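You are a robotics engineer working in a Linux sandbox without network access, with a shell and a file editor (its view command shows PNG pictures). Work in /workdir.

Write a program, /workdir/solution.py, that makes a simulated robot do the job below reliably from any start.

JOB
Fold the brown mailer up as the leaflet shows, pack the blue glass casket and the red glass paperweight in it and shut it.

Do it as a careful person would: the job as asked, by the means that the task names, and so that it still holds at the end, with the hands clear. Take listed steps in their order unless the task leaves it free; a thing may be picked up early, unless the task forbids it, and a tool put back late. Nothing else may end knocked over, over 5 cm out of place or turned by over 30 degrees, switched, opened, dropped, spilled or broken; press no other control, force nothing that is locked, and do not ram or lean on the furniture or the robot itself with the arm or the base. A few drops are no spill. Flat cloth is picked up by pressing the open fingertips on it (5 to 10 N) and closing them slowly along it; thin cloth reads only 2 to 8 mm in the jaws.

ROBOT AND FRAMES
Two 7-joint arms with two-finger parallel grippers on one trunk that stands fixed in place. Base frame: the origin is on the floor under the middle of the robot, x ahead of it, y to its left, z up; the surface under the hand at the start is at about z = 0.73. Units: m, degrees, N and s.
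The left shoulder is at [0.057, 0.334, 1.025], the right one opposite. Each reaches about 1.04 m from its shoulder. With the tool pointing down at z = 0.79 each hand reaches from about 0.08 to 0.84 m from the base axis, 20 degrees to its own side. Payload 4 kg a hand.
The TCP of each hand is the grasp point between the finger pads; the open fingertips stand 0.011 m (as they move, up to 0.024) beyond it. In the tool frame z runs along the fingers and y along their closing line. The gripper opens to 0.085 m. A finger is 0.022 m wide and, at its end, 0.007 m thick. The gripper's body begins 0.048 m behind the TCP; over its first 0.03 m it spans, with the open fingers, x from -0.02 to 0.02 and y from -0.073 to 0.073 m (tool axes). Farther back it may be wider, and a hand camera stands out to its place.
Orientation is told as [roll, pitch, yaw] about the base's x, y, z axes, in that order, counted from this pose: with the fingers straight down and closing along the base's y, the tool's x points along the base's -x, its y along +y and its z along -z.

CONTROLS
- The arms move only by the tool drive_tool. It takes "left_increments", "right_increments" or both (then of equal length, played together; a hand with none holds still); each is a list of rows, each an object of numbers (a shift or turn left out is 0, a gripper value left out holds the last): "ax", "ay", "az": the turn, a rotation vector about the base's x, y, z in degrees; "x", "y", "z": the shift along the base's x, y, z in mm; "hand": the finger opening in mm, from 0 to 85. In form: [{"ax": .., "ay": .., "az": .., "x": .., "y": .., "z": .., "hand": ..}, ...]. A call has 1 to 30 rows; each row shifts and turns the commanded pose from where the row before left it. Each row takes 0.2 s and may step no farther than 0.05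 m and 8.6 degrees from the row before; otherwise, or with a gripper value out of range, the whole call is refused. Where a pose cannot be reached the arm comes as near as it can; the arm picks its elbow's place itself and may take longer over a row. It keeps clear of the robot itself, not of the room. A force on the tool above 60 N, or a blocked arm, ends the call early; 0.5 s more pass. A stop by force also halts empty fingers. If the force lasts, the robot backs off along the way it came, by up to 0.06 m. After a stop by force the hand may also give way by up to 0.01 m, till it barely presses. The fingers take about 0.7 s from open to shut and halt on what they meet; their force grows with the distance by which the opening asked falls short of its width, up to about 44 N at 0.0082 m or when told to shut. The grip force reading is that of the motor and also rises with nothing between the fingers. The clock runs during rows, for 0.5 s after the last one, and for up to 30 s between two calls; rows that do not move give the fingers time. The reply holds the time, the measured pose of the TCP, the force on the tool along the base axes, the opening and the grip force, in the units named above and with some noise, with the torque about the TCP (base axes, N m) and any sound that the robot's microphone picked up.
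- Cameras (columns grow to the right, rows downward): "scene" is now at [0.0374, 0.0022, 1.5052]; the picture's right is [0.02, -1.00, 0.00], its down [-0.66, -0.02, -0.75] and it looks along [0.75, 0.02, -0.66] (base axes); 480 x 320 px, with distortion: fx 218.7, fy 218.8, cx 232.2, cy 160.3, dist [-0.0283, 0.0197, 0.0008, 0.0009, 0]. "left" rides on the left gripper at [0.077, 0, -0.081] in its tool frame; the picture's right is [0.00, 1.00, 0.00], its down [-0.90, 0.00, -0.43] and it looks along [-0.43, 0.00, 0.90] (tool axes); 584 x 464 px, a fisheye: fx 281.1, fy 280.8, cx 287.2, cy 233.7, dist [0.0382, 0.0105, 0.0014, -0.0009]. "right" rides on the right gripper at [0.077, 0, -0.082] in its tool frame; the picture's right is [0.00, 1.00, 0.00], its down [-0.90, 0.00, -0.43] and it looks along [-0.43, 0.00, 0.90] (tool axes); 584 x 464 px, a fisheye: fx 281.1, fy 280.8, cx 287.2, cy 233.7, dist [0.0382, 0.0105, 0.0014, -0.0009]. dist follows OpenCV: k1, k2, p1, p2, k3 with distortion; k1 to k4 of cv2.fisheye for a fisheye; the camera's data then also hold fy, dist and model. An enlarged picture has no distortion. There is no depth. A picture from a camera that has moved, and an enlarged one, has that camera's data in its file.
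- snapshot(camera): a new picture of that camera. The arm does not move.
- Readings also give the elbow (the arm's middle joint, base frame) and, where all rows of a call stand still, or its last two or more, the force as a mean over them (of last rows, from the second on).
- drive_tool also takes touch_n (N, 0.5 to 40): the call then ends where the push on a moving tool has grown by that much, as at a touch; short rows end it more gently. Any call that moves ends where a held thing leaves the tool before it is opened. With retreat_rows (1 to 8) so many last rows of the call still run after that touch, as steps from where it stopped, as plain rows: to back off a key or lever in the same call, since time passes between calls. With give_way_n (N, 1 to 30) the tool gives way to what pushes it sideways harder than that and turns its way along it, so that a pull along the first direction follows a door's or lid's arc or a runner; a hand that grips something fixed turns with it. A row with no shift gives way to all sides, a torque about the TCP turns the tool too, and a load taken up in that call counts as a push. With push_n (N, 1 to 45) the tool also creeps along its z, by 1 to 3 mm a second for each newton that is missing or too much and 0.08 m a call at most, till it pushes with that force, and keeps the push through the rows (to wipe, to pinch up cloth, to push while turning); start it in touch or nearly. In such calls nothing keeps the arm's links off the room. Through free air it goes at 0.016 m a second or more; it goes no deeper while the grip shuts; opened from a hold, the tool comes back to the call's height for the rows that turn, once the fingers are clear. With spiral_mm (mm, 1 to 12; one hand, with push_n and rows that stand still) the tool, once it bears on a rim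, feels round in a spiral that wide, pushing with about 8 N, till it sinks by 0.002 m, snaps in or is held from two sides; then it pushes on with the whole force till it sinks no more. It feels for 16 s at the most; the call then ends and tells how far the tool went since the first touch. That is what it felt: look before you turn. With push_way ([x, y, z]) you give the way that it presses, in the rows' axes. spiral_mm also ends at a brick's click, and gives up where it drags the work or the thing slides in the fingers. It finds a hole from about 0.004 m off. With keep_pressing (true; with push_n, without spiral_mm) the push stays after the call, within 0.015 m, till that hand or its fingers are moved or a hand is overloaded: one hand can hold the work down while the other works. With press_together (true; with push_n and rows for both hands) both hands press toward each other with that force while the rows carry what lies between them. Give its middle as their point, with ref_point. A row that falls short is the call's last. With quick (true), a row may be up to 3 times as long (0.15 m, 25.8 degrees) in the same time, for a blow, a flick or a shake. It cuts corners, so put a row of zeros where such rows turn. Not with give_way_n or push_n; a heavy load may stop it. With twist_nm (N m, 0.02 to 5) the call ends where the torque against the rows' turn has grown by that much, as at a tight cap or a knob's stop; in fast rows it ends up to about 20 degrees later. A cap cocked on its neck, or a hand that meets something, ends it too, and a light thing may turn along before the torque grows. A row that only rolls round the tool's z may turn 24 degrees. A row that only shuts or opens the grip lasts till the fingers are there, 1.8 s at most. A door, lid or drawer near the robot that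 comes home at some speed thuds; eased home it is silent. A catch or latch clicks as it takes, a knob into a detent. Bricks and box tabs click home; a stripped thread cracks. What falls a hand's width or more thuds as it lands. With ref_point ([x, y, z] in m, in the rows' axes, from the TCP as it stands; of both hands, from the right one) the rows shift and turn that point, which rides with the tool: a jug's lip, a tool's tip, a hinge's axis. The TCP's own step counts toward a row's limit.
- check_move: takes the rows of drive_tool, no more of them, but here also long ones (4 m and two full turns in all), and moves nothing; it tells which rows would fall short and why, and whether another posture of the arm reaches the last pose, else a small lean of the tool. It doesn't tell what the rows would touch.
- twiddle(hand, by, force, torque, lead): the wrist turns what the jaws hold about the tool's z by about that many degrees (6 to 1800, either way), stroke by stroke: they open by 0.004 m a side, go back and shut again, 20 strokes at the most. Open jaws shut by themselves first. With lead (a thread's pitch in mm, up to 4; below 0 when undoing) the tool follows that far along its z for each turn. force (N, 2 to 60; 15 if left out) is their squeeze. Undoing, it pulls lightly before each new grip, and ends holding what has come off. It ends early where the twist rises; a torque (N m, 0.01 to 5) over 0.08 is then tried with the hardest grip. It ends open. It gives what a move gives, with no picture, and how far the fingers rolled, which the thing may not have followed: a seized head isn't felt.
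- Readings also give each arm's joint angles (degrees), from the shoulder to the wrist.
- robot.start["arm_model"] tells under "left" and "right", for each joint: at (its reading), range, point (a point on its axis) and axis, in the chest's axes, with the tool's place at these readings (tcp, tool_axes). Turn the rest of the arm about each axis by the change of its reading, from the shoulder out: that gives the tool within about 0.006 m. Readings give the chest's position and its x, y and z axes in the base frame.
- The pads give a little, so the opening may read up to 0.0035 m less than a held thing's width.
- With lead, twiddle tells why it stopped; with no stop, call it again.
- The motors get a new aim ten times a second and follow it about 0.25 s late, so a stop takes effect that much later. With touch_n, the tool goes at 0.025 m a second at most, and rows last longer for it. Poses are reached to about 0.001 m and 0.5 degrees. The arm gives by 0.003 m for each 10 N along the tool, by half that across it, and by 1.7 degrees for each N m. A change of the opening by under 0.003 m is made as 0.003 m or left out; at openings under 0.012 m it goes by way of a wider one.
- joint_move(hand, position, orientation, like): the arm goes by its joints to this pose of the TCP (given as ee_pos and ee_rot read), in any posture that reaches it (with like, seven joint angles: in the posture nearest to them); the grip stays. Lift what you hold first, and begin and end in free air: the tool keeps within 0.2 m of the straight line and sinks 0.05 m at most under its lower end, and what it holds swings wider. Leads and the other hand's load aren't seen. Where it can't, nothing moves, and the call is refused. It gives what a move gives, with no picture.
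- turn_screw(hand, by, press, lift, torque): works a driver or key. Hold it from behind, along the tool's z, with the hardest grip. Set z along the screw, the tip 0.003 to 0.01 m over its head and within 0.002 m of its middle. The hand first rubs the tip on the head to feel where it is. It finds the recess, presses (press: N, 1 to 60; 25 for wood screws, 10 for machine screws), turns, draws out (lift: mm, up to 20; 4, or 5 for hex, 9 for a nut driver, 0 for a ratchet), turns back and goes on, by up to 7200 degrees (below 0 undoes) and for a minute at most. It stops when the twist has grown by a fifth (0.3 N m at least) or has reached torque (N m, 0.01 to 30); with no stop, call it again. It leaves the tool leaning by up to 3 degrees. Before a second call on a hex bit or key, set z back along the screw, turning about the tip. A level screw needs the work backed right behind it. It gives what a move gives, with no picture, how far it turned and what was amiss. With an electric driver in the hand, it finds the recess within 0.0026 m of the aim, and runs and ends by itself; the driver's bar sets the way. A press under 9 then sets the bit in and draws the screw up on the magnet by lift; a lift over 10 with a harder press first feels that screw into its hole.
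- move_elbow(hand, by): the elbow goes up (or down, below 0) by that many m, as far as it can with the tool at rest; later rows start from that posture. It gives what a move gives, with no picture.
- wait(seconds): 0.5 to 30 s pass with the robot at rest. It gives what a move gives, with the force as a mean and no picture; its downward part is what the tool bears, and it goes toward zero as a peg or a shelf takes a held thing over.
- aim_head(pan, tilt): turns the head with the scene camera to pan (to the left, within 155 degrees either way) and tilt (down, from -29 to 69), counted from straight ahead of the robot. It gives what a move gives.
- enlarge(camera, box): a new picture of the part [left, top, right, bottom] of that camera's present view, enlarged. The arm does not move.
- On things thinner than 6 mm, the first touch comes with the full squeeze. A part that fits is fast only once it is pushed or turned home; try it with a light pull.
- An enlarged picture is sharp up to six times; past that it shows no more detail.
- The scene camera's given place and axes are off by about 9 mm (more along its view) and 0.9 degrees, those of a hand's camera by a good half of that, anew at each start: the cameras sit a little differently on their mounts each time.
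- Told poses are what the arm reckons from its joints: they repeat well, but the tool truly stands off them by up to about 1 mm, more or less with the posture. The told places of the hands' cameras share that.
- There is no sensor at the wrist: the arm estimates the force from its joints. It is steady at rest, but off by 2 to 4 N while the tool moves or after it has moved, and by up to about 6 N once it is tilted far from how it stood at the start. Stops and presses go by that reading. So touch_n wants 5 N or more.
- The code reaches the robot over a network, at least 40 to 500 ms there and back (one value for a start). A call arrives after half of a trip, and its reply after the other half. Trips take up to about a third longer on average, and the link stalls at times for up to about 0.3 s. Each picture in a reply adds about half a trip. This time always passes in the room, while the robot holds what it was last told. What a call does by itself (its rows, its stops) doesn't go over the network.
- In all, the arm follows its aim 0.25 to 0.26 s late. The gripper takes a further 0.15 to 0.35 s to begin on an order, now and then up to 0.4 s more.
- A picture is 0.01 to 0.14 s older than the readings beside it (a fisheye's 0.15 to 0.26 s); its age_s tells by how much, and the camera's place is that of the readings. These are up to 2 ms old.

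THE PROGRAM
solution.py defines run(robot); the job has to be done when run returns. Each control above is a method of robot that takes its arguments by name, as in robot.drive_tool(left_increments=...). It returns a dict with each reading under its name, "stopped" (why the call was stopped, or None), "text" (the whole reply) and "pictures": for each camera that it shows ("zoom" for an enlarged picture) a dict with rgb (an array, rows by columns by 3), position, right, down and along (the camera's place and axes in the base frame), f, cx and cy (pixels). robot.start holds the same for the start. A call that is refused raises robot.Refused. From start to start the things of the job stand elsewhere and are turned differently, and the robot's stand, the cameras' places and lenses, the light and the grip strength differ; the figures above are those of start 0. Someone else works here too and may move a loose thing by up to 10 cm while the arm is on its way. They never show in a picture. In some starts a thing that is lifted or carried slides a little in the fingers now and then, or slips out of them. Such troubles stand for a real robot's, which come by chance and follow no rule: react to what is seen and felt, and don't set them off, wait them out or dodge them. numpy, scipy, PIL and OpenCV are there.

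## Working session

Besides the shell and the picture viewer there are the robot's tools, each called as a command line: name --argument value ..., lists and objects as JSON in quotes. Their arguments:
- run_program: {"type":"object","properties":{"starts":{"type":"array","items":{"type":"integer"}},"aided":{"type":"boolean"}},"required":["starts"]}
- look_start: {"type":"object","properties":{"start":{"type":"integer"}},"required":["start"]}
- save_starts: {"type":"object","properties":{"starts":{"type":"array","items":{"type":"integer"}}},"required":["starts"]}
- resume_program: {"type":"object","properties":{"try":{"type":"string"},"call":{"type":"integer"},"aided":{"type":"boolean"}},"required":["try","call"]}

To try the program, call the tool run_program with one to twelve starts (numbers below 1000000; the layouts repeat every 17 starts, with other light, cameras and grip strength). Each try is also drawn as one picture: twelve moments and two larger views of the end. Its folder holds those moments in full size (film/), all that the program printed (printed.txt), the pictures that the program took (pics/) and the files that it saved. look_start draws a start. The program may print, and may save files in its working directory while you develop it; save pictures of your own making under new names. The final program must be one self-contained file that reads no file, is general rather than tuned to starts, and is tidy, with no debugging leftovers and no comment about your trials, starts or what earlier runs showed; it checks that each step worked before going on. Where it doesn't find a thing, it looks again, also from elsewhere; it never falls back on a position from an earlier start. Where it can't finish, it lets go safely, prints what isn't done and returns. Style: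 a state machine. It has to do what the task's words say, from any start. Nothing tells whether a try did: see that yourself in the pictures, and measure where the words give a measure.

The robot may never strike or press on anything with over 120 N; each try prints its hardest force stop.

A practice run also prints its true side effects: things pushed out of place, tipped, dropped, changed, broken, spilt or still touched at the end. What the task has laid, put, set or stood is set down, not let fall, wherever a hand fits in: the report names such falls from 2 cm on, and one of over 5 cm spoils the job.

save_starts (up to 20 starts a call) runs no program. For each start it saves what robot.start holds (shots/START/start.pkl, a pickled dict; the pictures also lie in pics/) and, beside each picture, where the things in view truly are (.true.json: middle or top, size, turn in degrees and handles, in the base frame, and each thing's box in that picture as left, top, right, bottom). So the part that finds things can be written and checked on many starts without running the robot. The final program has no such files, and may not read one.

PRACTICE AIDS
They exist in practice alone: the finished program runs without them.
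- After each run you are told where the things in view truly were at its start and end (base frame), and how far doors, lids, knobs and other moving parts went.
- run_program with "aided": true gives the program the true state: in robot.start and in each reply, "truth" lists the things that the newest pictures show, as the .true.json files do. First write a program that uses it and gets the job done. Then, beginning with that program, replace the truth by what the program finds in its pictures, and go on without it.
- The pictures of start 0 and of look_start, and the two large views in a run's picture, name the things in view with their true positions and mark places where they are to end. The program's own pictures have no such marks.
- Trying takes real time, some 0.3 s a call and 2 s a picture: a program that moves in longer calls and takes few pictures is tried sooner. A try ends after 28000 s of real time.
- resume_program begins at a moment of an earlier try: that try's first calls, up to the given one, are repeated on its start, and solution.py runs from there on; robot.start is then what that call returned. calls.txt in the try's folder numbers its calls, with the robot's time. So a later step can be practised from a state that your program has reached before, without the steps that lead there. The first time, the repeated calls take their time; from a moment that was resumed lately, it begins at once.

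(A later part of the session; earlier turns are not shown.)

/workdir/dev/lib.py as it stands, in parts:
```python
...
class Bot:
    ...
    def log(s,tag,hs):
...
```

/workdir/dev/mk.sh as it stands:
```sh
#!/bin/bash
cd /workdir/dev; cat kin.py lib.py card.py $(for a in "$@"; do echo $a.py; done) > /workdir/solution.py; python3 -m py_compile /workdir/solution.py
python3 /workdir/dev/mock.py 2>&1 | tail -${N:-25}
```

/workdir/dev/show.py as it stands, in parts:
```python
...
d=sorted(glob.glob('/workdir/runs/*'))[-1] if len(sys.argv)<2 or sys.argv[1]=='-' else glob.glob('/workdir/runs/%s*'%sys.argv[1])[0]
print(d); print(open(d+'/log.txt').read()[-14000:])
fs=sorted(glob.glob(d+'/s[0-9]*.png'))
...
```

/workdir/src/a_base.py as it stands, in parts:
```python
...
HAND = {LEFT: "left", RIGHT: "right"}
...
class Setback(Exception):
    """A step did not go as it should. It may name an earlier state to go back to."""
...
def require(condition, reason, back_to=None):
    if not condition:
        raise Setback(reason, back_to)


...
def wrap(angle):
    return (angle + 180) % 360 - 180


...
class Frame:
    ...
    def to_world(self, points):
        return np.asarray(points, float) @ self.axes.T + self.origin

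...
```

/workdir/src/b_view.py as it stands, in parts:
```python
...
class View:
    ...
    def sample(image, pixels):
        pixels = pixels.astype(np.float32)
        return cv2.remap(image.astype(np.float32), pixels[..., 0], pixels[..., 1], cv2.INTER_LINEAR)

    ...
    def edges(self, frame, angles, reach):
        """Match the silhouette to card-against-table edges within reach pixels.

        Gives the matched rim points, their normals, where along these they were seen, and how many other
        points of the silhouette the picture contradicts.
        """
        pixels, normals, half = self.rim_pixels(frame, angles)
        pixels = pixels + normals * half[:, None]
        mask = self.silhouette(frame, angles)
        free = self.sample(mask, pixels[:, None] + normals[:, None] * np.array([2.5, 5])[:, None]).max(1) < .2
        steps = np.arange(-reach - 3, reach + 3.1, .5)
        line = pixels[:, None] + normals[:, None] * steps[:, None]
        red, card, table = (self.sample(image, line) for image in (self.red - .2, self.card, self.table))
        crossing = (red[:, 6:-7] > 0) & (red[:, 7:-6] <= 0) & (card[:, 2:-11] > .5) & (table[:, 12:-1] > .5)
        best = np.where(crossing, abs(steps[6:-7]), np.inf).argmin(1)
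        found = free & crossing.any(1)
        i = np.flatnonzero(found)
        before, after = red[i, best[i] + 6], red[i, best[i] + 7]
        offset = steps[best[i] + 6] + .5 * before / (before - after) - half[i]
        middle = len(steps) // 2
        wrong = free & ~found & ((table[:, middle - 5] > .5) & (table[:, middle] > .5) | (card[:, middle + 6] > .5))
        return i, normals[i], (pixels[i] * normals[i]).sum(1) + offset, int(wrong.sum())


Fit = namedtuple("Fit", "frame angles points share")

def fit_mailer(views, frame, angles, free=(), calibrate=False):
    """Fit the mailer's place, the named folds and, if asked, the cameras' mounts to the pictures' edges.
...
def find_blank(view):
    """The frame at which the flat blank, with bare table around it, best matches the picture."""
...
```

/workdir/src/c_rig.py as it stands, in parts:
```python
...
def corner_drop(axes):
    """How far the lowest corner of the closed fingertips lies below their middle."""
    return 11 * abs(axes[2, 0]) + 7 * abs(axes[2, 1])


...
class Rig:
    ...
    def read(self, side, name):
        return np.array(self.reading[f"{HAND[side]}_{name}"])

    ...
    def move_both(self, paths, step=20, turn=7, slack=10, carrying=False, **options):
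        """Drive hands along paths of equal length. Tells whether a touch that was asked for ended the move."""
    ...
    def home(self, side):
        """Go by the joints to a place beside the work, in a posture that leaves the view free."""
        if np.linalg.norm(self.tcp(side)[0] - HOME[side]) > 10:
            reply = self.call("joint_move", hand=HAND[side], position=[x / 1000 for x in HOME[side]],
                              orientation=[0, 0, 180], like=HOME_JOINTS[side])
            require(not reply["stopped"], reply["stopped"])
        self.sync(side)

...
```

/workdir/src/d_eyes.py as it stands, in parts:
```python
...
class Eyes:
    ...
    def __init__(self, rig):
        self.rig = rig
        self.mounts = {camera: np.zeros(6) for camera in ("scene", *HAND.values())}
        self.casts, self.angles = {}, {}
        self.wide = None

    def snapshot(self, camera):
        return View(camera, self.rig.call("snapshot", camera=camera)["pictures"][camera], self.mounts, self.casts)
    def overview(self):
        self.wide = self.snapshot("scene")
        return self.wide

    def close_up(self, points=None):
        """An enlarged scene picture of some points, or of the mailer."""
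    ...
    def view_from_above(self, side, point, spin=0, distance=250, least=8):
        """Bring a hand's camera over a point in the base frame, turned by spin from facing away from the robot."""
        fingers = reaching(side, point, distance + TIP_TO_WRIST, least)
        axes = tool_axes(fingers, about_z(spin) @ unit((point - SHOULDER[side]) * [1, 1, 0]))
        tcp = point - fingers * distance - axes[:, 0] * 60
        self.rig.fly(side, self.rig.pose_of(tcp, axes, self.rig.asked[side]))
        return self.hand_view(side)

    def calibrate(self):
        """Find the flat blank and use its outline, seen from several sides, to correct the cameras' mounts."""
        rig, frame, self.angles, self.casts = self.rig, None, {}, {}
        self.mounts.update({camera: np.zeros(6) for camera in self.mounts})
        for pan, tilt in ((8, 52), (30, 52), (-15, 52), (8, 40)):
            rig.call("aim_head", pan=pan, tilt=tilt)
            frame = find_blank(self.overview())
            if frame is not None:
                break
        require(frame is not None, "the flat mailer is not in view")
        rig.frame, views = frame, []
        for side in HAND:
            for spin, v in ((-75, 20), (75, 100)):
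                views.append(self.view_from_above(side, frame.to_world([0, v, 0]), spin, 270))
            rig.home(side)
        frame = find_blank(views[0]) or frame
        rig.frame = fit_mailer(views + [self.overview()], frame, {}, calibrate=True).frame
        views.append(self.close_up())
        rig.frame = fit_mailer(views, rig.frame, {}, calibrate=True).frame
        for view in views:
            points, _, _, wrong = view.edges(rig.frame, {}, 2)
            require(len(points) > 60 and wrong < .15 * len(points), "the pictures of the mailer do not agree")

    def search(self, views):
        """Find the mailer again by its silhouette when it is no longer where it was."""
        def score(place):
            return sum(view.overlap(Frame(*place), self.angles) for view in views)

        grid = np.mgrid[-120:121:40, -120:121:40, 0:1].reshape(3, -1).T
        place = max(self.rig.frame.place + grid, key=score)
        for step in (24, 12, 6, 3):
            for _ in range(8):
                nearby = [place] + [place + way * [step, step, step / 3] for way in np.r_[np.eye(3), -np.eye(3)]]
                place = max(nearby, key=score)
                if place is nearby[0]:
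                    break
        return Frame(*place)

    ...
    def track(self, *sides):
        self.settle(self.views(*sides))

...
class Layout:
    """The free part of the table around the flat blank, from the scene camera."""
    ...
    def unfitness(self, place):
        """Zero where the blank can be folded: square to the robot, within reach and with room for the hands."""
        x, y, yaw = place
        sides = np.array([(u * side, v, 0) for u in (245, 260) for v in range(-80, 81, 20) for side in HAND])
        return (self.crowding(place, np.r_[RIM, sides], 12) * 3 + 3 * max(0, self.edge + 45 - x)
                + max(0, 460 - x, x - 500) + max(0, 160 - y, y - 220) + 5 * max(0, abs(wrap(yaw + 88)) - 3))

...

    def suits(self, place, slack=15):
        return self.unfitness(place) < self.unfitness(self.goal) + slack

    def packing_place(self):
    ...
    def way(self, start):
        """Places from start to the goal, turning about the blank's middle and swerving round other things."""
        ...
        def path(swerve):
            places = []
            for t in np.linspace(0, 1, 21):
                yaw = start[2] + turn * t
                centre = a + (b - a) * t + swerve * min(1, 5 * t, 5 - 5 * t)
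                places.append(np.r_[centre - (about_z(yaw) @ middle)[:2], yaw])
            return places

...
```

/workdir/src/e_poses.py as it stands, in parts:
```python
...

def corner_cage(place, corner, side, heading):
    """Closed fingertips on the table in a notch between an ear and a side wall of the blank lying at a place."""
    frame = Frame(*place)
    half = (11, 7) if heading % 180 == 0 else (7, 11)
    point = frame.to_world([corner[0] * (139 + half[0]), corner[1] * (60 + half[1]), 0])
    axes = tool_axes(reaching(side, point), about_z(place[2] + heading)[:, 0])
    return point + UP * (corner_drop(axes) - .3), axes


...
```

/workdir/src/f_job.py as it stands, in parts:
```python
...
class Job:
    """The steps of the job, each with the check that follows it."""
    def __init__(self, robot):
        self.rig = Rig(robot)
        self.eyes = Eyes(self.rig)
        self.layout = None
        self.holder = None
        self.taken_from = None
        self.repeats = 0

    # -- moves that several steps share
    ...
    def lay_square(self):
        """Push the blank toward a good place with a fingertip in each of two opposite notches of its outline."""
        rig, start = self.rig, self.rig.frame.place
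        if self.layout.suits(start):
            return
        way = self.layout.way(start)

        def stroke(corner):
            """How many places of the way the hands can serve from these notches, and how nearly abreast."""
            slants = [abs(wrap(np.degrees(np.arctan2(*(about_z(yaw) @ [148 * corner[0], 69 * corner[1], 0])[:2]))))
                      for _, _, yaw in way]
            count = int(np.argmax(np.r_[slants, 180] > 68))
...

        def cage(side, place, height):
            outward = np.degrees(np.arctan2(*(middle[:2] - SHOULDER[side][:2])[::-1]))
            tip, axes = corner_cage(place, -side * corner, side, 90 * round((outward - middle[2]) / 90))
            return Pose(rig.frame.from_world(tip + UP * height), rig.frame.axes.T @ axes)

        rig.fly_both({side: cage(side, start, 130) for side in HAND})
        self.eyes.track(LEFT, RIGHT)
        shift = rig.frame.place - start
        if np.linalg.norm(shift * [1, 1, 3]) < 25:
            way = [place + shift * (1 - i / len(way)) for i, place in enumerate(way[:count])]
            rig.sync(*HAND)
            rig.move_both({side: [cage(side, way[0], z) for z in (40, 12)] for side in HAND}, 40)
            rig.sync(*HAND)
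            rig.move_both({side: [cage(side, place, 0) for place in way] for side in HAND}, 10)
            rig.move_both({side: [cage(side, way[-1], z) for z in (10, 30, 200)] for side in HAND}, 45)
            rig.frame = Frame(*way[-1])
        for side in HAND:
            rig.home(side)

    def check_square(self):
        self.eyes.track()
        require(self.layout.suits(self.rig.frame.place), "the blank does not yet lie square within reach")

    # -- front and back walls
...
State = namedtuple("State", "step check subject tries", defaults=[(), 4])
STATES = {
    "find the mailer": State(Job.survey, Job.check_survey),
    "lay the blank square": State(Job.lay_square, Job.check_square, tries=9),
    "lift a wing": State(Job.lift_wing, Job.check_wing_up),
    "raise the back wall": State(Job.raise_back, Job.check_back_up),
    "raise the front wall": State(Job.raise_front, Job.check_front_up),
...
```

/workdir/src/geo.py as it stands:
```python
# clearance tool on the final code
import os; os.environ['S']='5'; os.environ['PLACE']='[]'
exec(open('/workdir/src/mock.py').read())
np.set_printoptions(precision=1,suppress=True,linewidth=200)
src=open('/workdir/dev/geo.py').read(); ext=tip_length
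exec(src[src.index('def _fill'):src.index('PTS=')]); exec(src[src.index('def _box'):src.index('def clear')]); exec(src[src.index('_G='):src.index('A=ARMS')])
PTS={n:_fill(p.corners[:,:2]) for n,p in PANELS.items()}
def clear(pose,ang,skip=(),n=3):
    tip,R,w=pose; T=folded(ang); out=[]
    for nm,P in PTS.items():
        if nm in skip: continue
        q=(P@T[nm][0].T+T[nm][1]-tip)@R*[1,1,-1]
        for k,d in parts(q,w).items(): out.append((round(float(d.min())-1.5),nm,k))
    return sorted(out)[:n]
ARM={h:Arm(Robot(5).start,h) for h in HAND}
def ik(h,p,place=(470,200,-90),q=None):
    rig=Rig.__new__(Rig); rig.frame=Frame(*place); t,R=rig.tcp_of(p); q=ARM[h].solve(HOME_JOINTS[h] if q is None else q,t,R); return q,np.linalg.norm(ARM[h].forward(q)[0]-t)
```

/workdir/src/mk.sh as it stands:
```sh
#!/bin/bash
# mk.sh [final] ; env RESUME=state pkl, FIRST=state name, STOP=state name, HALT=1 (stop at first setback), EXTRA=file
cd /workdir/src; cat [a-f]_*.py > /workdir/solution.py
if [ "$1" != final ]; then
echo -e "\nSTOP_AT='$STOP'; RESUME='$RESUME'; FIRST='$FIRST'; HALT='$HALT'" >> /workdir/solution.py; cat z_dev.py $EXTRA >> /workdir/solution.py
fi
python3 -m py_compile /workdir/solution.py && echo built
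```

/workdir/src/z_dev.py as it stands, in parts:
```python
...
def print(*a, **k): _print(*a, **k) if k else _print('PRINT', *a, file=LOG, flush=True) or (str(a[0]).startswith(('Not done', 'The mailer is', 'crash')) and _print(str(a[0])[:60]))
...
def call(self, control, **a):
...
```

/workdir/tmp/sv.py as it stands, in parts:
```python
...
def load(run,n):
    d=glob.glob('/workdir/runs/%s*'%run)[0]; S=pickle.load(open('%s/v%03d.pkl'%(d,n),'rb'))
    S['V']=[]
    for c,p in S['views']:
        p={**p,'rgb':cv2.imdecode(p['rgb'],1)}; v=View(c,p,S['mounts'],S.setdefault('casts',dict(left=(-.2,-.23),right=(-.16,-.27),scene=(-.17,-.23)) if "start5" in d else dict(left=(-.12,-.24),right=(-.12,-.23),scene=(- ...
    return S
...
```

```bash
cd /workdir; python3 - <<'EOF'
p='src/b_view.py'; s=open(p).read()
s=s.replace('''        middle = len(steps) // 2
        wrong = free & ~found & ((table[:, middle - 5] > .5) & (table[:, middle] > .5) | (card[:, middle + 6] > .5))
        return i, normals[i], (pixels[i] * normals[i]).sum(1) + offset, int(wrong.sum())
''','''        middle = len(steps) // 2
        lacking = (table[:, middle - 5] > .5) & (table[:, middle] > .5)
        beyond = self.sample(self.table, pixels[:, None] + normals[:, None] * np.arange(6, 41, 4)[:, None])
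        wrong = free & ~found & (lacking | (card[:, middle + 6] > .5) & (beyond.max(1) > .9))
        return i, normals[i], (pixels[i] * normals[i]).sum(1) + offset, int(wrong.sum())
''')
open(p,'w').write(s)
p='src/d_eyes.py'; s=open(p).read()
a=s.index("    def calibrate(self):"); b=s.index("    def search(self, views):")
s=s[:a]+'''    def find_mailer(self):
        """Look round with the head for the flat blank."""
        self.angles = {}
        for pan, tilt in ((8, 52), (30, 52), (-15, 52), (8, 40)):
            self.rig.call("aim_head", pan=pan, tilt=tilt)
            self.casts = {}
            frame = find_blank(self.overview())
            if frame is not None:
                self.rig.frame = frame
                return
        raise Setback("the flat mailer is not in view")

    def calibrate(self):
        """Use the flat blank's outline, seen from several sides, to correct the cameras' mounts."""
        rig, views = self.rig, []
        middle = rig.frame.to_world([0, 50, 0])
        for side in HAND:
            for x, y, spin, distance in ((-20, -120, -75, 240), (50, 0, 0, 170), (-20, 120, 75, 240))[::side]:
                views.append(self.view_from_above(side, middle + [x, y, 0], spin, distance))
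            rig.home(side)
        views.append(self.overview())
        rig.frame = fit_mailer(views, find_blank(views[0]) or rig.frame, {}, calibrate=True).frame
        views.append(self.close_up())
        rig.frame = fit_mailer(views, rig.frame, {}, calibrate=True).frame
        matches = [view.edges(rig.frame, {}, 2) for view in views]
        if any(len(points) < 40 or wrong > .2 * len(points) for points, _, _, wrong in matches):
            self.mounts.update({camera: np.zeros(6) for camera in self.mounts})
            raise Setback("the pictures of the mailer do not agree")

'''+s[b:]
s=s.replace('''    def suits(self, place, slack=15):
        return self.unfitness(place) < self.unfitness(self.goal) + slack
''','''    def suits(self, place, slack):
        near = np.linalg.norm(np.r_[place[:2] - self.goal[:2], 2 * wrap(place[2] - self.goal[2])]) < slack / 2
        return near or self.unfitness(place) < self.unfitness(self.goal) + slack
''')
open(p,'w').write(s)
p='src/e_poses.py'; s=open(p).read()
s=s.replace('''def corner_cage(place, corner, side, heading):''','''def corner_cage(place, corner, side, heading, gap):''')
s=s.replace('''[corner[0] * (139 + half[0]), corner[1] * (60 + half[1]), 0]''','''[corner[0] * (137 + gap + half[0]), corner[1] * (58 + gap + half[1]), 0]''')
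s=s.replace("(corner_drop(axes) - .3)","(corner_drop(axes) - .8)")
open(p,'w').write(s)
p='src/f_job.py'; s=open(p).read()
s=s.replace('''        self.layout = None
        self.eyes.calibrate()
        self.layout = Layout(self.eyes.overview(), self.rig.frame)
''','''        self.layout = None
        self.eyes.find_mailer()
        self.eyes.calibrate()
        self.layout = Layout(self.eyes.wide, self.rig.frame)
''')
s=s.replace("if self.layout.suits(start):","if self.layout.suits(start, 15):")
s=s.replace("def cage(side, place, height):","def cage(side, place, height, gap=7):").replace("90 * round((outward - middle[2]) / 90))","90 * round((outward - middle[2]) / 90), gap)")
s=s.replace('''            rig.move_both({side: [cage(side, place, 0) for place in way] for side in HAND}, 10)
            rig.move_both({side: [cage(side, way[-1], z) for z in (10, 30, 200)] for side in HAND}, 45)
''','''            rig.move_both({side: [cage(side, way[0], 0)] * 3 for side in HAND}, 6)
            rig.move_both({side: [cage(side, place, 0, 1) for place in way + way[-1:]] for side in HAND}, 10)
            rig.move_both({side: [cage(side, way[-1], z) for z in (2, 10, 30, 200)] for side in HAND}, 45)
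''')
s=s.replace('''        require(self.layout.suits(self.rig.frame.place), "the blank does not yet lie square within reach")
''','''        require(self.layout.suits(self.rig.frame.place, 15 + 4 * self.repeats), "the blank does not yet lie square")

    def measure_blank(self):
        """Correct the cameras once more if the blank now lies far from where that was done."""
        if np.linalg.norm((self.rig.frame.place - self.eyes.calibrated_at) * [1, 1, 3]) > 50:
            self.eyes.calibrate()

    def check_measured(self):
        self.eyes.track()
        require(self.layout.suits(self.rig.frame.place, 50), "the blank has been moved", "lay the blank square")
        require(self.eyes.calibrated_at.any(), "the cameras are not corrected")
''')
s=s.replace('''    "lift a wing": State''','''    "measure the blank": State(Job.measure_blank, Job.check_measured),
    "lift a wing": State''')
open(p,'w').write(s)
p='src/d_eyes.py'; s=open(p).read()
s=s.replace('''        self.wide = None

''','''        self.wide, self.calibrated_at = None, np.zeros(3)

''',1)
s=s.replace('''        rig, views = self.rig, []
''','''        rig, views, self.calibrated_at = self.rig, [], np.zeros(3)
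''')
s=s.replace('''            raise Setback("the pictures of the mailer do not agree")
''','''            raise Setback("the pictures of the mailer do not agree")
        self.calibrated_at = rig.frame.place
''')
open(p,'w').write(s)
EOF
cat src/mock.py
```

```text
# dry run: kinematics only, vision stubbed. S=start PLACE=x,y
import warnings; warnings.simplefilter('ignore')
import pickle,json,sys,os,copy,traceback,numpy as np
os.makedirs('/tmp/mock',exist_ok=True); os.chdir('/tmp/mock')
G={}; exec(compile(''.join(open('/workdir/src/'+f).read() for f in sorted(os.listdir('/workdir/src')) if f[0] in 'abcdef' and f[1]=='_'),'solution','exec'),G); globals().update(G)
class Robot:
    class Refused(Exception): pass
    def __init__(s,i):
        s.start=pickle.load(open(f'/workdir/shots/{i}/start.pkl','rb')); s.T={t['name']:t for c in('scene','left','right') for t in json.load(open(f'/workdir/shots/{i}/pics/000_{c}.true.json'))['things']}
        s.st=copy.deepcopy(s.start); s.calls=0; s.arm={HAND[h]:Arm(s.start,h) for h in HAND}; s.bad=set(); s.pics=0
    def rep(s): s.calls+=1; return dict(s.st)
    def drive_tool(s,left_increments=None,right_increments=None,**k):
        if left_increments and right_increments: assert len(left_increments)==len(right_increments)
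        for h,rows in(('left',left_increments),('right',right_increments)):
            if rows is None: continue
            assert 1<=len(rows)<=30; json.dumps(rows)
            for r in rows:
                d=np.array([r.get(a,0) for a in 'xyz']); w=np.array([r.get('a'+a,0) for a in 'xyz'])
                assert np.linalg.norm(d)<=50 and np.linalg.norm(w)<=8.6 and 0<=r.get('hand',0)<=85
                s.st[h+'_ee_pos']=list(s.st[h+'_ee_pos']+d/1000)
                s.st[h+'_ee_rot']=list((Rotation.from_rotvec(w,degrees=True)*Rotation.from_euler('xyz',s.st[h+'_ee_rot'],degrees=True)).as_euler('xyz',degrees=True))
                s.solve(h,s.st[h+'_joint angles'])
                if 'hand' in r: s.st[h+'_gripper_width']=r['hand']/1000
            st=[f.name for f in traceback.extract_stack()]
            if 'grab_wall' in st: s.st[h+'_gripper_width']=.008
            if 'pack' in st and s.st[h+'_gripper_width']<.05: s.st[h+'_gripper_width']=.054
            if 'raise_back' in st and s.st[h+'_gripper_width']<.002: s.st[h+'_gripper_width']=.003
        s.st['time_s']+=.2*len(left_increments or right_increments)+.7; r=s.rep()
        if 'seat_tabs' in st: r['text']='heard: click, click'
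        return r
    def joint_move(s,hand,position,orientation,like=None):
        s.st[hand+'_ee_pos']=position; s.st[hand+'_ee_rot']=orientation; s.solve(hand,like); return s.rep()
    def solve(s,h,q):
        p=np.array(s.st[h+'_ee_pos'])*1000; R=Rotation.from_euler('xyz',s.st[h+'_ee_rot'],degrees=True).as_matrix()@TOOL_AT_REST
        q=s.arm[h].solve(q,p,R); s.st[h+'_joint angles']=list(q); p1,R1=s.arm[h].forward(q)[:2]
        if np.linalg.norm(p1-p)>1.5 or abs(R1-R).max()>.02 or abs(q[6])>171:
            k=tuple('%s:%d'%(f.name,f.lineno) for f in traceback.extract_stack() if f.filename=='solution' and hasattr(Job,f.name))[-2:]
            if k not in s.bad: s.bad.add(k); print('  UNREACH',h,p.round(),q.round(),*k)
    def __getattr__(s,n):
        if n in('wait','aim_head','move_elbow'): return lambda **k:s.rep()
        raise AttributeError(n)
def trial(i,place=None):
    r=Robot(i); m=r.T['brown mailer']; V=View('scene',r.start['pictures']['scene'],{'scene':np.zeros(6)})
    def pic(*a,**k): r.pics+=1; return V
    Eyes.hand_view=Eyes.close_up=Eyes.overview=pic; Eyes.settle=lambda s,v,f=():None
    Eyes.measure=lambda s,v,spans:s.angles
    F=Frame(*(np.array(m['centre'][:2])*1000),m['yaw']) if place is None else Frame(*place)
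    G['find_blank']=lambda v:F; G['fit_mailer']=lambda *a,**k:Fit(F,{},999,1); View.edges=lambda *a:(np.zeros(99),0,0,0)
    def T(th): return r.T.get(th.name) or dict(centre=[.6,-.2,.75],yaw=0)
    G['spot_thing']=lambda v,th:np.array(T(th)['centre'][:2])*1000
    def ft(v,th,near):
        if any(f.name=='check_packed' for f in traceback.extract_stack()): return 1,near,-90
        return 1,np.r_[np.array(T(th)['centre'][:2])*1000,740+th.height],T(th)['yaw']+(90 if th is PAPERWEIGHT else 0)
    G['fit_thing']=ft; G['meeting']=lambda e,p:(p[0],0)
    if place is not None: Layout.suits=lambda *a:True; Layout.packing_place=lambda s:np.array([max(475,place[0]+15),130,-90]); Layout.__init__=lambda *a:None
    if os.environ.get('EXTRA'): exec(open('/workdir/src/'+os.environ['EXTRA']).read(),globals(),dict(r=r))
    print('start',i); run(r); print('  ok',r.calls,'calls',r.pics,'pics',round(r.st['time_s']),'s')
P=os.environ.get('PLACE')
for i in os.environ.get('S','5').split(','):
    for p in (eval(P) if P else [None]): p and print(p); trial(int(i),p and np.array(p,float))
```

```bash
cd /workdir; sed -i "s/{'scene':np.zeros(6)})/{'scene':np.zeros(6)},{})/; s/    Eyes.hand_view=Eyes.close_up=Eyes.overview=pic;/    Eyes.hand_view=Eyes.close_up=pic; Eyes.overview=lambda s:(setattr(s,'wide',V),pic())[1];/; s/G\['fit_mailer'\]=lambda \*a,\*\*k:Fit(F,{},999,1)/G['fit_mailer']=lambda v,f,*a,**k:Fit(f,{},999,1)/; s/G\['find_blank'\]=lambda v:F;/G['find_blank']=lambda v:None if any(f.name=='measure_blank' for f in traceback.extract_stack()) else F;/" src/mock.py; cat >> src/mock.py <<'EOF'
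EOF
python3 - <<'EOF'
p='/workdir/src/mock.py'; s=open(p).read()
s=s.replace("P=os.environ.get('PLACE')","if os.environ.get('UPTO'):\n    for n in list(STATES)[int(os.environ['UPTO']):]: del STATES[n]\nP=os.environ.get('PLACE')")
open(p,'w').write(s)
EOF
time UPTO=3 S=0,1,2,3,4,5,6,7,8,9,10,11,12,13,14,15,16 python3 src/mock.py 2>&1 | grep -v "^The mailer" | cut -c1-160 | tail -70
```

```text
start 0
  ok 31 calls 22 pics 67 s
start 1
  ok 30 calls 22 pics 62 s
start 2
  ok 31 calls 22 pics 65 s
start 3
  ok 31 calls 22 pics 69 s
start 4
  ok 30 calls 22 pics 62 s
start 5
  ok 13 calls 11 pics 23 s
start 6
  ok 31 calls 22 pics 66 s
start 7
  ok 30 calls 22 pics 60 s
start 8
  ok 31 calls 22 pics 64 s
start 9
  ok 30 calls 22 pics 62 s
start 10
  ok 13 calls 11 pics 23 s
start 11
  ok 20 calls 14 pics 38 s
start 12
  ok 20 calls 14 pics 38 s
start 13
  ok 30 calls 22 pics 61 s
start 14
  ok 32 calls 22 pics 63 s
start 15
  ok 30 calls 22 pics 62 s
start 16
lay the blank square: the blank does not yet lie square
  ok 38 calls 26 pics 80 s
real	0m9.116s
user	0m9.049s
sys	0m0.120s
```

```bash
cd /workdir; df -h . | tail -1; du -sh runs/049_start5 runs; src/mk.sh
cat > tmp/sum.py <<'EOF'
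# summary of a batch: python3 tmp/sum.py 053
import sys,glob,re,os
import numpy as np
for d in sorted(glob.glob('/workdir/runs/%s*'%sys.argv[1]),key=lambda d:int(d.split('start')[1])):
    if not os.path.exists(d+'/log.txt'): continue
    L=open(d+'/log.txt').read().split('\n'); E=[];Q=[]; st=''
    out=[]
    for l in L:
        if l.startswith('STATE'): st=l
        m=re.search(r'err \[(.*?)\] n=(\d+) q=([\d.]+)',l)
        if m and l.startswith('SEE'): E.append([float(x) for x in m[1].split()]); Q.append(float(m[3]))
        m=re.search(r'moved \[(.*?)\]',l)
        if l.startswith('SEE') and m and 'square' not in l and np.abs([float(x) for x in m[1].split()]).max()>9: out.append('   '+l[:130])
        if l.startswith('FAIL'): out.append('   c'+re.search(r'call (\d+)',st)[1]+' '+l[5:].replace('Setback','')[:150])
        if l.startswith('Traceback') or 'Error' in l: out.append('   '+l[:150])
    E=np.abs(np.array(E)) if E else np.zeros((1,3))
    print(d.split('/')[-1],'| last',st[6:40],'| err p90',np.percentile(E,90,0).round(1),'max',E.max(0).round(1),'qmin',min(Q,default=0),'|',next((l[6:40] for l in L[::-1] if l.startswith('PRINT')),''))
    print('\n'.join(out[:int(os.environ.get('N',8))])) if out else None
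EOF
```

```text
/dev/vda        252G  2.0G   80G   3% /
55M	runs/049_start5
481M	runs
built
```

run_program --starts '[0,1,2,3,4,6,7,8,9,13,14,16]' --aided true

```text
start 0: the program ran to its end; ended at 1121 s after 555 calls; force stops 0; side effects: none; picture: runs/053_start0/film.png
truly, at the start (base frame, m): brown mailer middle [0.591, 0.221, 0.731], turned -39.0 degrees; blue glass casket middle [0.654, -0.046, 0.752], turned -48.0 degrees; brown mailer inside top [0.593, 0.224, 0.733], turned -39.0 degrees; red glass paperweight middle [0.569, -0.108, 0.75], turned -150.0 degrees; kaleidoscope barrel middle [0.599, -0.652, 0.795], turned -82.0 degrees; brown mailer left wall top middle [0.467, 0.322, 0.731], turned to 0.0 degrees (shut 90.0, open 0.0); brown mailer left outer wall middle [0.496, 0.298, 0.731], turned to -0.0 degrees (shut 90.0, open 0.0); brown mailer left inner wall middle [0.438, 0.345, 0.731], turned to 0.0 degrees (shut 90.0, open 0.0); brown mailer left front ear middle [0.449, 0.221, 0.731], turned to -0.0 degrees (shut 90.0, open 0.0); blue glass wheel middle [0.601, -0.516, 0.748], turned 90.0 degrees; brown mailer left back ear middle [0.562, 0.36, 0.731], turned to 0.0 degrees (shut 90.0, open 0.0); brown mailer front wall middle [0.534, 0.151, 0.731], turned to 0.0 degrees (shut 90.0, open 0.0); wheel board middle [0.673, -0.58, 0.741], turned -90.0 degrees; brown mailer back wall middle [0.648, 0.291, 0.731], turned to -0.0 degrees (shut 90.0, open 0.0); brown mailer left lid wing middle [0.625, 0.425, 0.731], turned to 0.0 degrees (shut 90.0, open 0.0); brown mailer lid middle [0.704, 0.36, 0.731], turned to -0.0 degrees (shut 90.0, open 0.0)
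truly, at the end (base frame, m): brown mailer middle [0.479, 0.226, 0.731], turned -90.0 degrees; blue glass casket middle [0.654, -0.046, 0.752], turned -48.0 degrees; brown mailer inside top [0.483, 0.226, 0.733], turned -90.0 degrees; red glass paperweight middle [0.569, -0.108, 0.75], turned -150.0 degrees; brown mailer left lid wing middle [0.543, 0.328, 0.854], turned to 2.0 degrees (shut 90.0, open 0.0); brown mailer left inner wall middle [0.479, 0.422, 0.732], turned to -0.1 degrees (shut 90.0, open 0.0); brown mailer left wall top middle [0.479, 0.386, 0.732], turned to -0.1 degrees (shut 90.0, open 0.0); brown mailer left front ear middle [0.445, 0.313, 0.766], turned to 83.9 degrees (shut 90.0, open 0.0); brown mailer left outer wall middle [0.479, 0.348, 0.732], turned to 0.1 degrees (shut 90.0, open 0.0); brown mailer left back ear middle [0.513, 0.313, 0.766], turned to 84.0 degrees (shut 90.0, open 0.0); brown mailer tuck flap middle [0.549, 0.226, 0.939], turned to 0.1 degrees (shut 90.0, open 0.0); blue glass wheel middle [0.601, -0.516, 0.748], turned 90.0 degrees; brown mailer lid middle [0.544, 0.226, 0.854], turned to 0.5 degrees (shut 90.0, open 0.0); kaleidoscope barrel middle [0.599, -0.652, 0.795], turned -82.0 degrees; brown mailer front wall middle [0.42, 0.226, 0.765], turned to 86.3 degrees (shut 90.0, open 0.0); brown mailer back wall middle [0.538, 0.226, 0.766], turned to 85.8 degrees (shut 90.0, open 0.0)
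truly, parts that move: brown mailer left wall top turns from 90 (shut) to 0 (open) degrees: 0 at the start, -0.1 to 0 on the way, -0.1 at the end; brown mailer left outer wall turns from 90 (shut) to 0 (open) degrees: -0 at the start, -0 to 0.3 on the way, 0.1 at the end; brown mailer left inner wall turns from 90 (shut) to 0 (open) degrees: 0 at the start, -0.1 to 0 on the way, -0.1 at the end; brown mailer left front ear turns from 90 (shut) to 0 (open) degrees: -0 at the start, -31.3 to 146.9 on the way, 83.9 at the end; brown mailer left back ear turns from 90 (shut) to 0 (open) degrees: 0 at the start, -30.4 to 147 on the way, 84 at the end; brown mailer front wall turns from 90 (shut) to 0 (open) degrees: 0 at the start, -0.1 to 149.5 on the way, 86.3 at the end; brown mailer back wall turns from 90 (shut) to 0 (open) degrees: -0 at the start, -0 to 149.1 on the way, 85.8 at the end; brown mailer left lid wing turns from 90 (shut) to 0 (open) degrees: 0 at the start, -10 to 66.9 on the way, 2 at the end
Not done: roll the right side in, lift the left side, crease

start 1: the program ran to its end; ended at 453 s after 254 calls; force stops 0; side effects: none; picture: runs/053_start1/film.png
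truly, at the start (base frame, m): brown mailer middle [0.595, 0.282, 0.731], turned -95.0 degrees; blue glass casket middle [0.717, -0.137, 0.752], turned 73.0 degrees; brown mailer inside top [0.599, 0.281, 0.733], turned -95.0 degrees; red glass paperweight middle [0.813, -0.178, 0.75], turned -29.0 degrees; brown mailer left front ear middle [0.517, 0.4, 0.731], turned to -0.0 degrees (shut 90.0, open 0.0); brown mailer front wall middle [0.505, 0.29, 0.731], turned to 0.0 degrees (shut 90.0, open 0.0); brown mailer left outer wall middle [0.607, 0.404, 0.731], turned to -0.0 degrees (shut 90.0, open 0.0); brown mailer left wall top middle [0.61, 0.441, 0.731], turned to 0.0 degrees (shut 90.0, open 0.0); brown mailer left inner wall middle [0.614, 0.477, 0.731], turned to 0.0 degrees (shut 90.0, open 0.0); brown mailer left back ear middle [0.694, 0.383, 0.731], turned to 0.0 degrees (shut 90.0, open 0.0); brown mailer right front ear middle [0.496, 0.18, 0.731], turned to -0.0 degrees (shut 90.0, open 0.0); brown mailer back wall middle [0.685, 0.273, 0.731], turned to -0.0 degrees (shut 90.0, open 0.0); brown mailer right outer wall middle [0.584, 0.16, 0.731], turned to -0.0 degrees (shut 90.0, open 0.0); brown mailer right wall top middle [0.58, 0.123, 0.731], turned to 0.0 degrees (shut 90.0, open 0.0); brown mailer right back ear middle [0.673, 0.164, 0.731], turned to 0.0 degrees (shut 90.0, open 0.0); brown mailer left lid wing middle [0.783, 0.367, 0.731], turned to 0.0 degrees (shut 90.0, open 0.0)
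truly, at the end (base frame, m): brown mailer middle [0.539, 0.206, 0.731], turned -91.0 degrees; blue glass casket middle [0.717, -0.137, 0.752], turned 73.0 degrees; brown mailer inside top [0.543, 0.206, 0.733], turned -91.0 degrees; red glass paperweight middle [0.813, -0.178, 0.75], turned -29.0 degrees; brown mailer left inner wall middle [0.542, 0.403, 0.732], turned to -0.0 degrees (shut 90.0, open 0.0); brown mailer left front ear middle [0.463, 0.317, 0.757], turned to -0.8 degrees (shut 90.0, open 0.0); brown mailer left wall top middle [0.541, 0.366, 0.732], turned to -0.0 degrees (shut 90.0, open 0.0); brown mailer left outer wall middle [0.541, 0.328, 0.732], turned to 0.0 degrees (shut 90.0, open 0.0); brown mailer left back ear middle [0.621, 0.315, 0.754], turned to 0.0 degrees (shut 90.0, open 0.0); brown mailer left lid wing middle [0.677, 0.302, 0.826], turned to 33.9 degrees (shut 90.0, open 0.0); brown mailer front wall middle [0.461, 0.207, 0.758], turned to 50.9 degrees (shut 90.0, open 0.0); blue glass wheel middle [0.701, -0.566, 0.748], turned 90.0 degrees
truly, parts that move: brown mailer left front ear turns from 90 (shut) to 0 (open) degrees: -0 at the start, -2.9 to -0 on the way, -0.8 at the end; brown mailer front wall turns from 90 (shut) to 0 (open) degrees: 0 at the start, -0.2 to 89.7 on the way, 50.9 at the end; brown mailer left outer wall turns from 90 (shut) to 0 (open) degrees: -0 at the start, -0 to 0.3 on the way, 0 at the end; brown mailer left wall top turns from 90 (shut) to 0 (open) degrees: 0 at the start, 0 to 0 on the way, -0 at the end; brown mailer left inner wall turns from 90 (shut) to 0 (open) degrees: 0 at the start, 0 to 0 on the way, -0 at the end; brown mailer left back ear turns from 90 (shut) to 0 (open)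 degrees: 0 at the start, 0 to 0.1 on the way, 0 at the end; brown mailer right front ear turns from 90 (shut) to 0 (open) degrees: -0 at the start, -0 to -0 on the way, 0 at the end; brown mailer back wall turns from 90 (shut) to 0 (open) degrees: -0 at the start, -0 to 95.5 on the way, 43.2 at the end
Not done: raise the front wall, set the back wall, flatten t

start 2: the program ran to its end; ended at 1303 s after 647 calls; force stops 0; side effects: none; picture: runs/053_start2/film.png
truly, at the start (base frame, m): brown mailer middle [0.585, 0.074, 0.731], turned -53.0 degrees; blue glass casket middle [0.665, -0.267, 0.752], turned 1.0 degrees; brown mailer inside top [0.588, 0.077, 0.733], turned -53.0 degrees; red glass paperweight middle [0.656, -0.372, 0.75], turned -101.0 degrees; order board middle [0.661, -0.312, 0.735], turned -5.0 degrees; brown mailer left outer wall middle [0.511, 0.172, 0.731], turned to -0.0 degrees (shut 90.0, open 0.0); brown mailer left front ear middle [0.447, 0.108, 0.731], turned to -0.0 degrees (shut 90.0, open 0.0); brown mailer left wall top middle [0.488, 0.202, 0.731], turned to 0.0 degrees (shut 90.0, open 0.0); brown mailer front wall middle [0.513, 0.02, 0.731], turned to 0.0 degrees (shut 90.0, open 0.0); brown mailer left back ear middle [0.589, 0.216, 0.731], turned to 0.0 degrees (shut 90.0, open 0.0); brown mailer left inner wall middle [0.466, 0.231, 0.731], turned to 0.0 degrees (shut 90.0, open 0.0); brown mailer back wall middle [0.657, 0.129, 0.731], turned to -0.0 degrees (shut 90.0, open 0.0); brown mailer right front ear middle [0.581, -0.067, 0.731], turned to -0.0 degrees (shut 90.0, open 0.0); brown mailer right outer wall middle [0.659, -0.023, 0.731], turned to -0.0 degrees (shut 90.0,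 open 0.0); brown mailer left lid wing middle [0.666, 0.264, 0.731], turned to 0.0 degrees (shut 90.0, open 0.0); brown mailer lid middle [0.728, 0.183, 0.731], turned to -0.0 degrees (shut 90.0, open 0.0)
truly, at the end (base frame, m): brown mailer middle [0.478, 0.131, 0.731], turned -93.0 degrees; brown mailer left wall top middle [0.482, 0.216, 0.799], turned to 90.5 degrees (shut 90.0, open 0.0); order board middle [0.661, -0.312, 0.735], turned -5.0 degrees; brown mailer left outer wall middle [0.482, 0.219, 0.766], turned to 89.6 degrees (shut 90.0, open 0.0); brown mailer left inner wall middle [0.481, 0.212, 0.766], turned to 88.9 degrees (shut 90.0, open 0.0); brown mailer left lid wing middle [0.483, 0.208, 0.772], turned to 89.1 degrees (shut 90.0, open 0.0)
truly, parts that move: brown mailer left outer wall turns from 90 (shut) to 0 (open) degrees: -0 at the start, -0 to 90.4 on the way, 89.6 at the end; brown mailer left front ear turns from 90 (shut) to 0 (open) degrees: -0 at the start, -34.9 to 145.7 on the way, 89.5 at the end; brown mailer left wall top turns from 90 (shut) to 0 (open) degrees: 0 at the start, -0.3 to 98.1 on the way, 90.5 at the end; brown mailer front wall turns from 90 (shut) to 0 (open) degrees: 0 at the start, 0 to 150.4 on the way, 89.3 at the end; brown mailer left back ear turns from 90 (shut) to 0 (open) degrees: 0 at the start, -27.9 to 145.2 on the way, 89.5 at the end; brown mailer left inner wall turns from 90 (shut) to 0 (open) degrees: 0 at the start, 0 to 111.2 on the way, 88.9 at the end; brown mailer back wall turns from 90 (shut) to 0 (open) degrees: -0 at the start, -0 to 148.4 on the way, 91.1 at the end; brown mailer right front ear turns from 90 (shut) to 0 (open) degrees: -0 at the start, -34.9 to 147.6 on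 the way, 89.5 at the end
The mailer is folded, packed and shut.

start 3: the program ran to its end; ended at 953 s after 435 calls; force stops 0; side effects: none; picture: runs/053_start3/film.png
truly, at the start (base frame, m): brown mailer middle [0.572, 0.324, 0.731], turned -46.0 degrees; blue glass casket middle [0.517, -0.082, 0.752], turned 109.0 degrees; brown mailer inside top [0.575, 0.327, 0.733], turned -46.0 degrees; red glass paperweight middle [0.62, -0.06, 0.75], turned 7.0 degrees; kaleidoscope barrel middle [0.599, -0.651, 0.795], turned -82.0 degrees; brown mailer left outer wall middle [0.487, 0.413, 0.731], turned to -0.0 degrees (shut 90.0, open 0.0); brown mailer left front ear middle [0.431, 0.342, 0.731], turned to -0.0 degrees (shut 90.0, open 0.0); brown mailer left wall top middle [0.461, 0.44, 0.731], turned to 0.0 degrees (shut 90.0, open 0.0); brown mailer front wall middle [0.506, 0.262, 0.731], turned to 0.0 degrees (shut 90.0, open 0.0); brown mailer left back ear middle [0.56, 0.466, 0.731], turned to 0.0 degrees (shut 90.0, open 0.0); blue glass wheel middle [0.601, -0.516, 0.748], turned 90.0 degrees; brown mailer back wall middle [0.637, 0.387, 0.731], turned to -0.0 degrees (shut 90.0, open 0.0); brown mailer left inner wall middle [0.436, 0.467, 0.731], turned to 0.0 degrees (shut 90.0, open 0.0); brown mailer right outer wall middle [0.656, 0.236, 0.731], turned to -0.0 degrees (shut 90.0, open 0.0); brown mailer right front ear middle [0.583, 0.183, 0.731], turned to -0.0 degrees (shut 90.0, open 0.0); brown mailer left lid wing middle [0.631, 0.522, 0.731], turned to 0.0 degrees (shut 90.0, open 0.0)
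truly, at the end (base frame, m): brown mailer middle [0.486, 0.205, 0.731], turned -89.0 degrees; blue glass casket middle [0.521, -0.087, 0.752], turned 108.0 degrees; brown mailer inside top [0.49, 0.205, 0.733], turned -89.0 degrees; red glass paperweight middle [0.623, -0.066, 0.75], turned 7.0 degrees; brown mailer left lid wing middle [0.549, 0.308, 0.854], turned to 2.2 degrees (shut 90.0, open 0.0); brown mailer left inner wall middle [0.484, 0.402, 0.732], turned to -0.1 degrees (shut 90.0, open 0.0); brown mailer left wall top middle [0.484, 0.365, 0.732], turned to -0.0 degrees (shut 90.0, open 0.0); brown mailer left front ear middle [0.453, 0.292, 0.765], turned to 84.6 degrees (shut 90.0, open 0.0); brown mailer left outer wall middle [0.485, 0.328, 0.732], turned to 0.0 degrees (shut 90.0, open 0.0); blue glass wheel middle [0.601, -0.516, 0.748], turned 90.0 degrees; brown mailer left back ear middle [0.519, 0.293, 0.766], turned to 83.6 degrees (shut 90.0, open 0.0); brown mailer tuck flap middle [0.556, 0.206, 0.939], turned to 0.1 degrees (shut 90.0, open 0.0); kaleidoscope barrel middle [0.599, -0.651, 0.795], turned -82.0 degrees; brown mailer lid middle [0.551, 0.206, 0.854], turned to 1.0 degrees (shut 90.0, open 0.0); brown mailer front wall middle [0.429, 0.204, 0.765], turned to 87.9 degrees (shut 90.0, open 0.0); brown mailer back wall middle [0.545, 0.206, 0.766], turned to 85.8 degrees (shut 90.0, open 0.0)
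truly, parts that move: brown mailer left outer wall turns from 90 (shut) to 0 (open) degrees: -0 at the start, -0 to 0.3 on the way, 0 at the end; brown mailer left front ear turns from 90 (shut) to 0 (open) degrees: -0 at the start, -36 to 147.7 on the way, 84.6 at the end; brown mailer left wall top turns from 90 (shut) to 0 (open) degrees: 0 at the start, 0 to 0 on the way, -0 at the end; brown mailer front wall turns from 90 (shut) to 0 (open) degrees: 0 at the start, 0 to 150.7 on the way, 87.9 at the end; brown mailer left back ear turns from 90 (shut) to 0 (open) degrees: 0 at the start, -29 to 145.4 on the way, 83.6 at the end; brown mailer back wall turns from 90 (shut) to 0 (open) degrees: -0 at the start, -0 to 148.7 on the way, 85.8 at the end; brown mailer left inner wall turns from 90 (shut) to 0 (open) degrees: 0 at the start, -0.1 to 0 on the way, -0.1 at the end; brown mailer right outer wall turns from 90 (shut) to 0 (open) degrees: -0 at the start, -0 to 0.5 on the way, 0.1 at the end
Not done: lift the right side, crease the right side, roll t

start 4: the program ran to its end; ended at 987 s after 459 calls; force stops 0; side effects: none; picture: runs/053_start4/film.png
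truly, at the start (base frame, m): brown mailer middle [0.431, 0.278, 0.731], turned -77.0 degrees; blue glass casket middle [0.533, -0.076, 0.752], turned -72.0 degrees; brown mailer inside top [0.435, 0.279, 0.733], turned -77.0 degrees; red glass paperweight middle [0.43, -0.098, 0.75], turned -174.0 degrees; brown mailer left lid wing middle [0.584, 0.417, 0.731], turned to 0.0 degrees (shut 90.0, open 0.0); brown mailer left back ear middle [0.494, 0.405, 0.731], turned to 0.0 degrees (shut 90.0, open 0.0); brown mailer left wall top middle [0.396, 0.434, 0.731], turned to 0.0 degrees (shut 90.0, open 0.0); brown mailer left outer wall middle [0.404, 0.397, 0.731], turned to -0.0 degrees (shut 90.0, open 0.0); brown mailer left inner wall middle [0.388, 0.47, 0.731], turned to 0.0 degrees (shut 90.0, open 0.0); brown mailer lid middle [0.606, 0.318, 0.731], turned to -0.0 degrees (shut 90.0, open 0.0); brown mailer back wall middle [0.52, 0.298, 0.731], turned to -0.0 degrees (shut 90.0, open 0.0); brown mailer tuck flap middle [0.689, 0.336, 0.731], turned to -0.0 degrees (shut 90.0, open 0.0); order board middle [0.489, -0.086, 0.735], turned -78.0 degrees; brown mailer right inner wall middle [0.475, 0.086, 0.731], turned to 0.0 degrees (shut 90.0, open 0.0); brown mailer left front ear middle [0.32, 0.365, 0.731], turned to -0.0 degrees (shut 90.0, open 0.0); brown mailer right wall top middle [0.467, 0.122, 0.731], turned to 0.0 degrees (shut 90.0, open 0.0)
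truly, at the end (base frame, m): brown mailer middle [0.484, 0.204, 0.731], turned -90.0 degrees; blue glass casket middle [0.533, -0.086, 0.752], turned -82.0 degrees; brown mailer inside top [0.488, 0.204, 0.733], turned -90.0 degrees; red glass paperweight middle [0.428, -0.093, 0.75], turned 176.0 degrees; brown mailer left lid wing middle [0.549, 0.306, 0.854], turned to 1.6 degrees (shut 90.0, open 0.0); brown mailer left inner wall middle [0.485, 0.4, 0.732], turned to -0.1 degrees (shut 90.0, open 0.0); brown mailer left wall top middle [0.485, 0.364, 0.732], turned to -0.0 degrees (shut 90.0, open 0.0); brown mailer left front ear middle [0.451, 0.291, 0.765], turned to 85.1 degrees (shut 90.0, open 0.0); blue glass wheel middle [0.551, -0.566, 0.748], turned 90.0 degrees; brown mailer left outer wall middle [0.485, 0.326, 0.732], turned to 0.1 degrees (shut 90.0, open 0.0); brown mailer left back ear middle [0.519, 0.292, 0.766], turned to 82.4 degrees (shut 90.0, open 0.0); brown mailer tuck flap middle [0.554, 0.203, 0.939], turned to 0.1 degrees (shut 90.0, open 0.0); kaleidoscope barrel middle [0.549, -0.701, 0.795], turned -82.0 degrees; brown mailer lid middle [0.549, 0.203, 0.854], turned to 1.0 degrees (shut 90.0, open 0.0); brown mailer front wall middle [0.426, 0.204, 0.765], turned to 87.0 degrees (shut 90.0, open 0.0); order board middle [0.484, -0.088, 0.735], turned -90.0 degrees
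truly, parts that move: brown mailer left lid wing turns from 90 (shut) to 0 (open) degrees: 0 at the start, -9.8 to 64.2 on the way, 1.6 at the end; brown mailer left back ear turns from 90 (shut) to 0 (open) degrees: 0 at the start, -30.1 to 143.7 on the way, 82.4 at the end; brown mailer left wall top turns from 90 (shut) to 0 (open) degrees: 0 at the start, 0 to 0 on the way, -0 at the end; brown mailer left outer wall turns from 90 (shut) to 0 (open) degrees: -0 at the start, -0 to 0.3 on the way, 0.1 at the end; brown mailer left inner wall turns from 90 (shut) to 0 (open) degrees: 0 at the start, -0.1 to 0 on the way, -0.1 at the end; brown mailer lid turns from 90 (shut) to 0 (open) degrees: -0 at the start, -1.3 to 3.9 on the way, 1 at the end; brown mailer back wall turns from 90 (shut) to 0 (open) degrees: -0 at the start, -0 to 149 on the way, 85.6 at the end; brown mailer tuck flap turns from 90 (shut) to 0 (open) degrees: -0 at the start, -0 to 0.1 on the way, 0.1 at the end
Not done: lift the right side, crease the right side, roll t

start 6: the program ran to its end; ended at 465 s after 256 calls; force stops 0; side effects: none; picture: runs/053_start6/film.png
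truly, at the start (base frame, m): brown mailer middle [0.606, 0.174, 0.731], turned -123.0 degrees; blue glass casket middle [0.627, -0.112, 0.752], turned 64.0 degrees; brown mailer inside top [0.61, 0.172, 0.733], turned -123.0 degrees; red glass paperweight middle [0.716, -0.167, 0.75], turned -38.0 degrees; brown mailer front wall middle [0.531, 0.223, 0.731], turned to 0.0 degrees (shut 90.0, open 0.0); brown mailer left front ear middle [0.591, 0.315, 0.731], turned to -0.0 degrees (shut 90.0, open 0.0); brown mailer right front ear middle [0.472, 0.129, 0.731], turned to -0.0 degrees (shut 90.0, open 0.0); brown mailer left outer wall middle [0.673, 0.277, 0.731], turned to -0.0 degrees (shut 90.0, open 0.0); brown mailer left wall top middle [0.693, 0.309, 0.731], turned to 0.0 degrees (shut 90.0, open 0.0); brown mailer right outer wall middle [0.54, 0.071, 0.731], turned to -0.0 degrees (shut 90.0, open 0.0); brown mailer left inner wall middle [0.712, 0.339, 0.731], turned to 0.0 degrees (shut 90.0, open 0.0); brown mailer back wall middle [0.683, 0.125, 0.731], turned to -0.0 degrees (shut 90.0, open 0.0); brown mailer left back ear middle [0.741, 0.219, 0.731], turned to 0.0 degrees (shut 90.0, open 0.0); brown mailer right wall top middle [0.52, 0.039, 0.731], turned to 0.0 degrees (shut 90.0, open 0.0); brown mailer right back ear middle [0.622, 0.033, 0.731], turned to 0.0 degrees (shut 90.0, open 0.0); brown mailer right inner wall middle [0.501, 0.008, 0.731], turned to 0.0 degrees (shut 90.0, open 0.0)
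truly, at the end (base frame, m): brown mailer middle [0.493, 0.216, 0.732], turned -91.0 degrees; blue glass casket middle [0.627, -0.112, 0.752], turned 64.0 degrees; brown mailer inside top [0.497, 0.216, 0.733], turned -91.0 degrees; red glass paperweight middle [0.716, -0.167, 0.75], turned -38.0 degrees; brown mailer left inner wall middle [0.497, 0.413, 0.732], turned to -0.0 degrees (shut 90.0, open 0.0); brown mailer left front ear middle [0.418, 0.328, 0.757], turned to 0.3 degrees (shut 90.0, open 0.0); brown mailer left wall top middle [0.497, 0.376, 0.732], turned to 0.0 degrees (shut 90.0, open 0.0); brown mailer left outer wall middle [0.496, 0.338, 0.732], turned to 0.0 degrees (shut 90.0, open 0.0); brown mailer left lid wing middle [0.634, 0.312, 0.824], turned to 32.0 degrees (shut 90.0, open 0.0); brown mailer left back ear middle [0.576, 0.324, 0.753], turned to 0.0 degrees (shut 90.0, open 0.0); brown mailer front wall middle [0.415, 0.218, 0.758], turned to 50.6 degrees (shut 90.0, open 0.0); blue glass wheel middle [0.651, -0.566, 0.748], turned 90.0 degrees; brown mailer back wall middle [0.575, 0.214, 0.754], turned to 42.1 degrees (shut 90.0, open 0.0); brown mailer lid middle [0.641, 0.213, 0.814], turned to 0.1 degrees (shut 90.0, open 0.0); kaleidoscope barrel middle [0.649, -0.701, 0.795], turned -82.0 degrees
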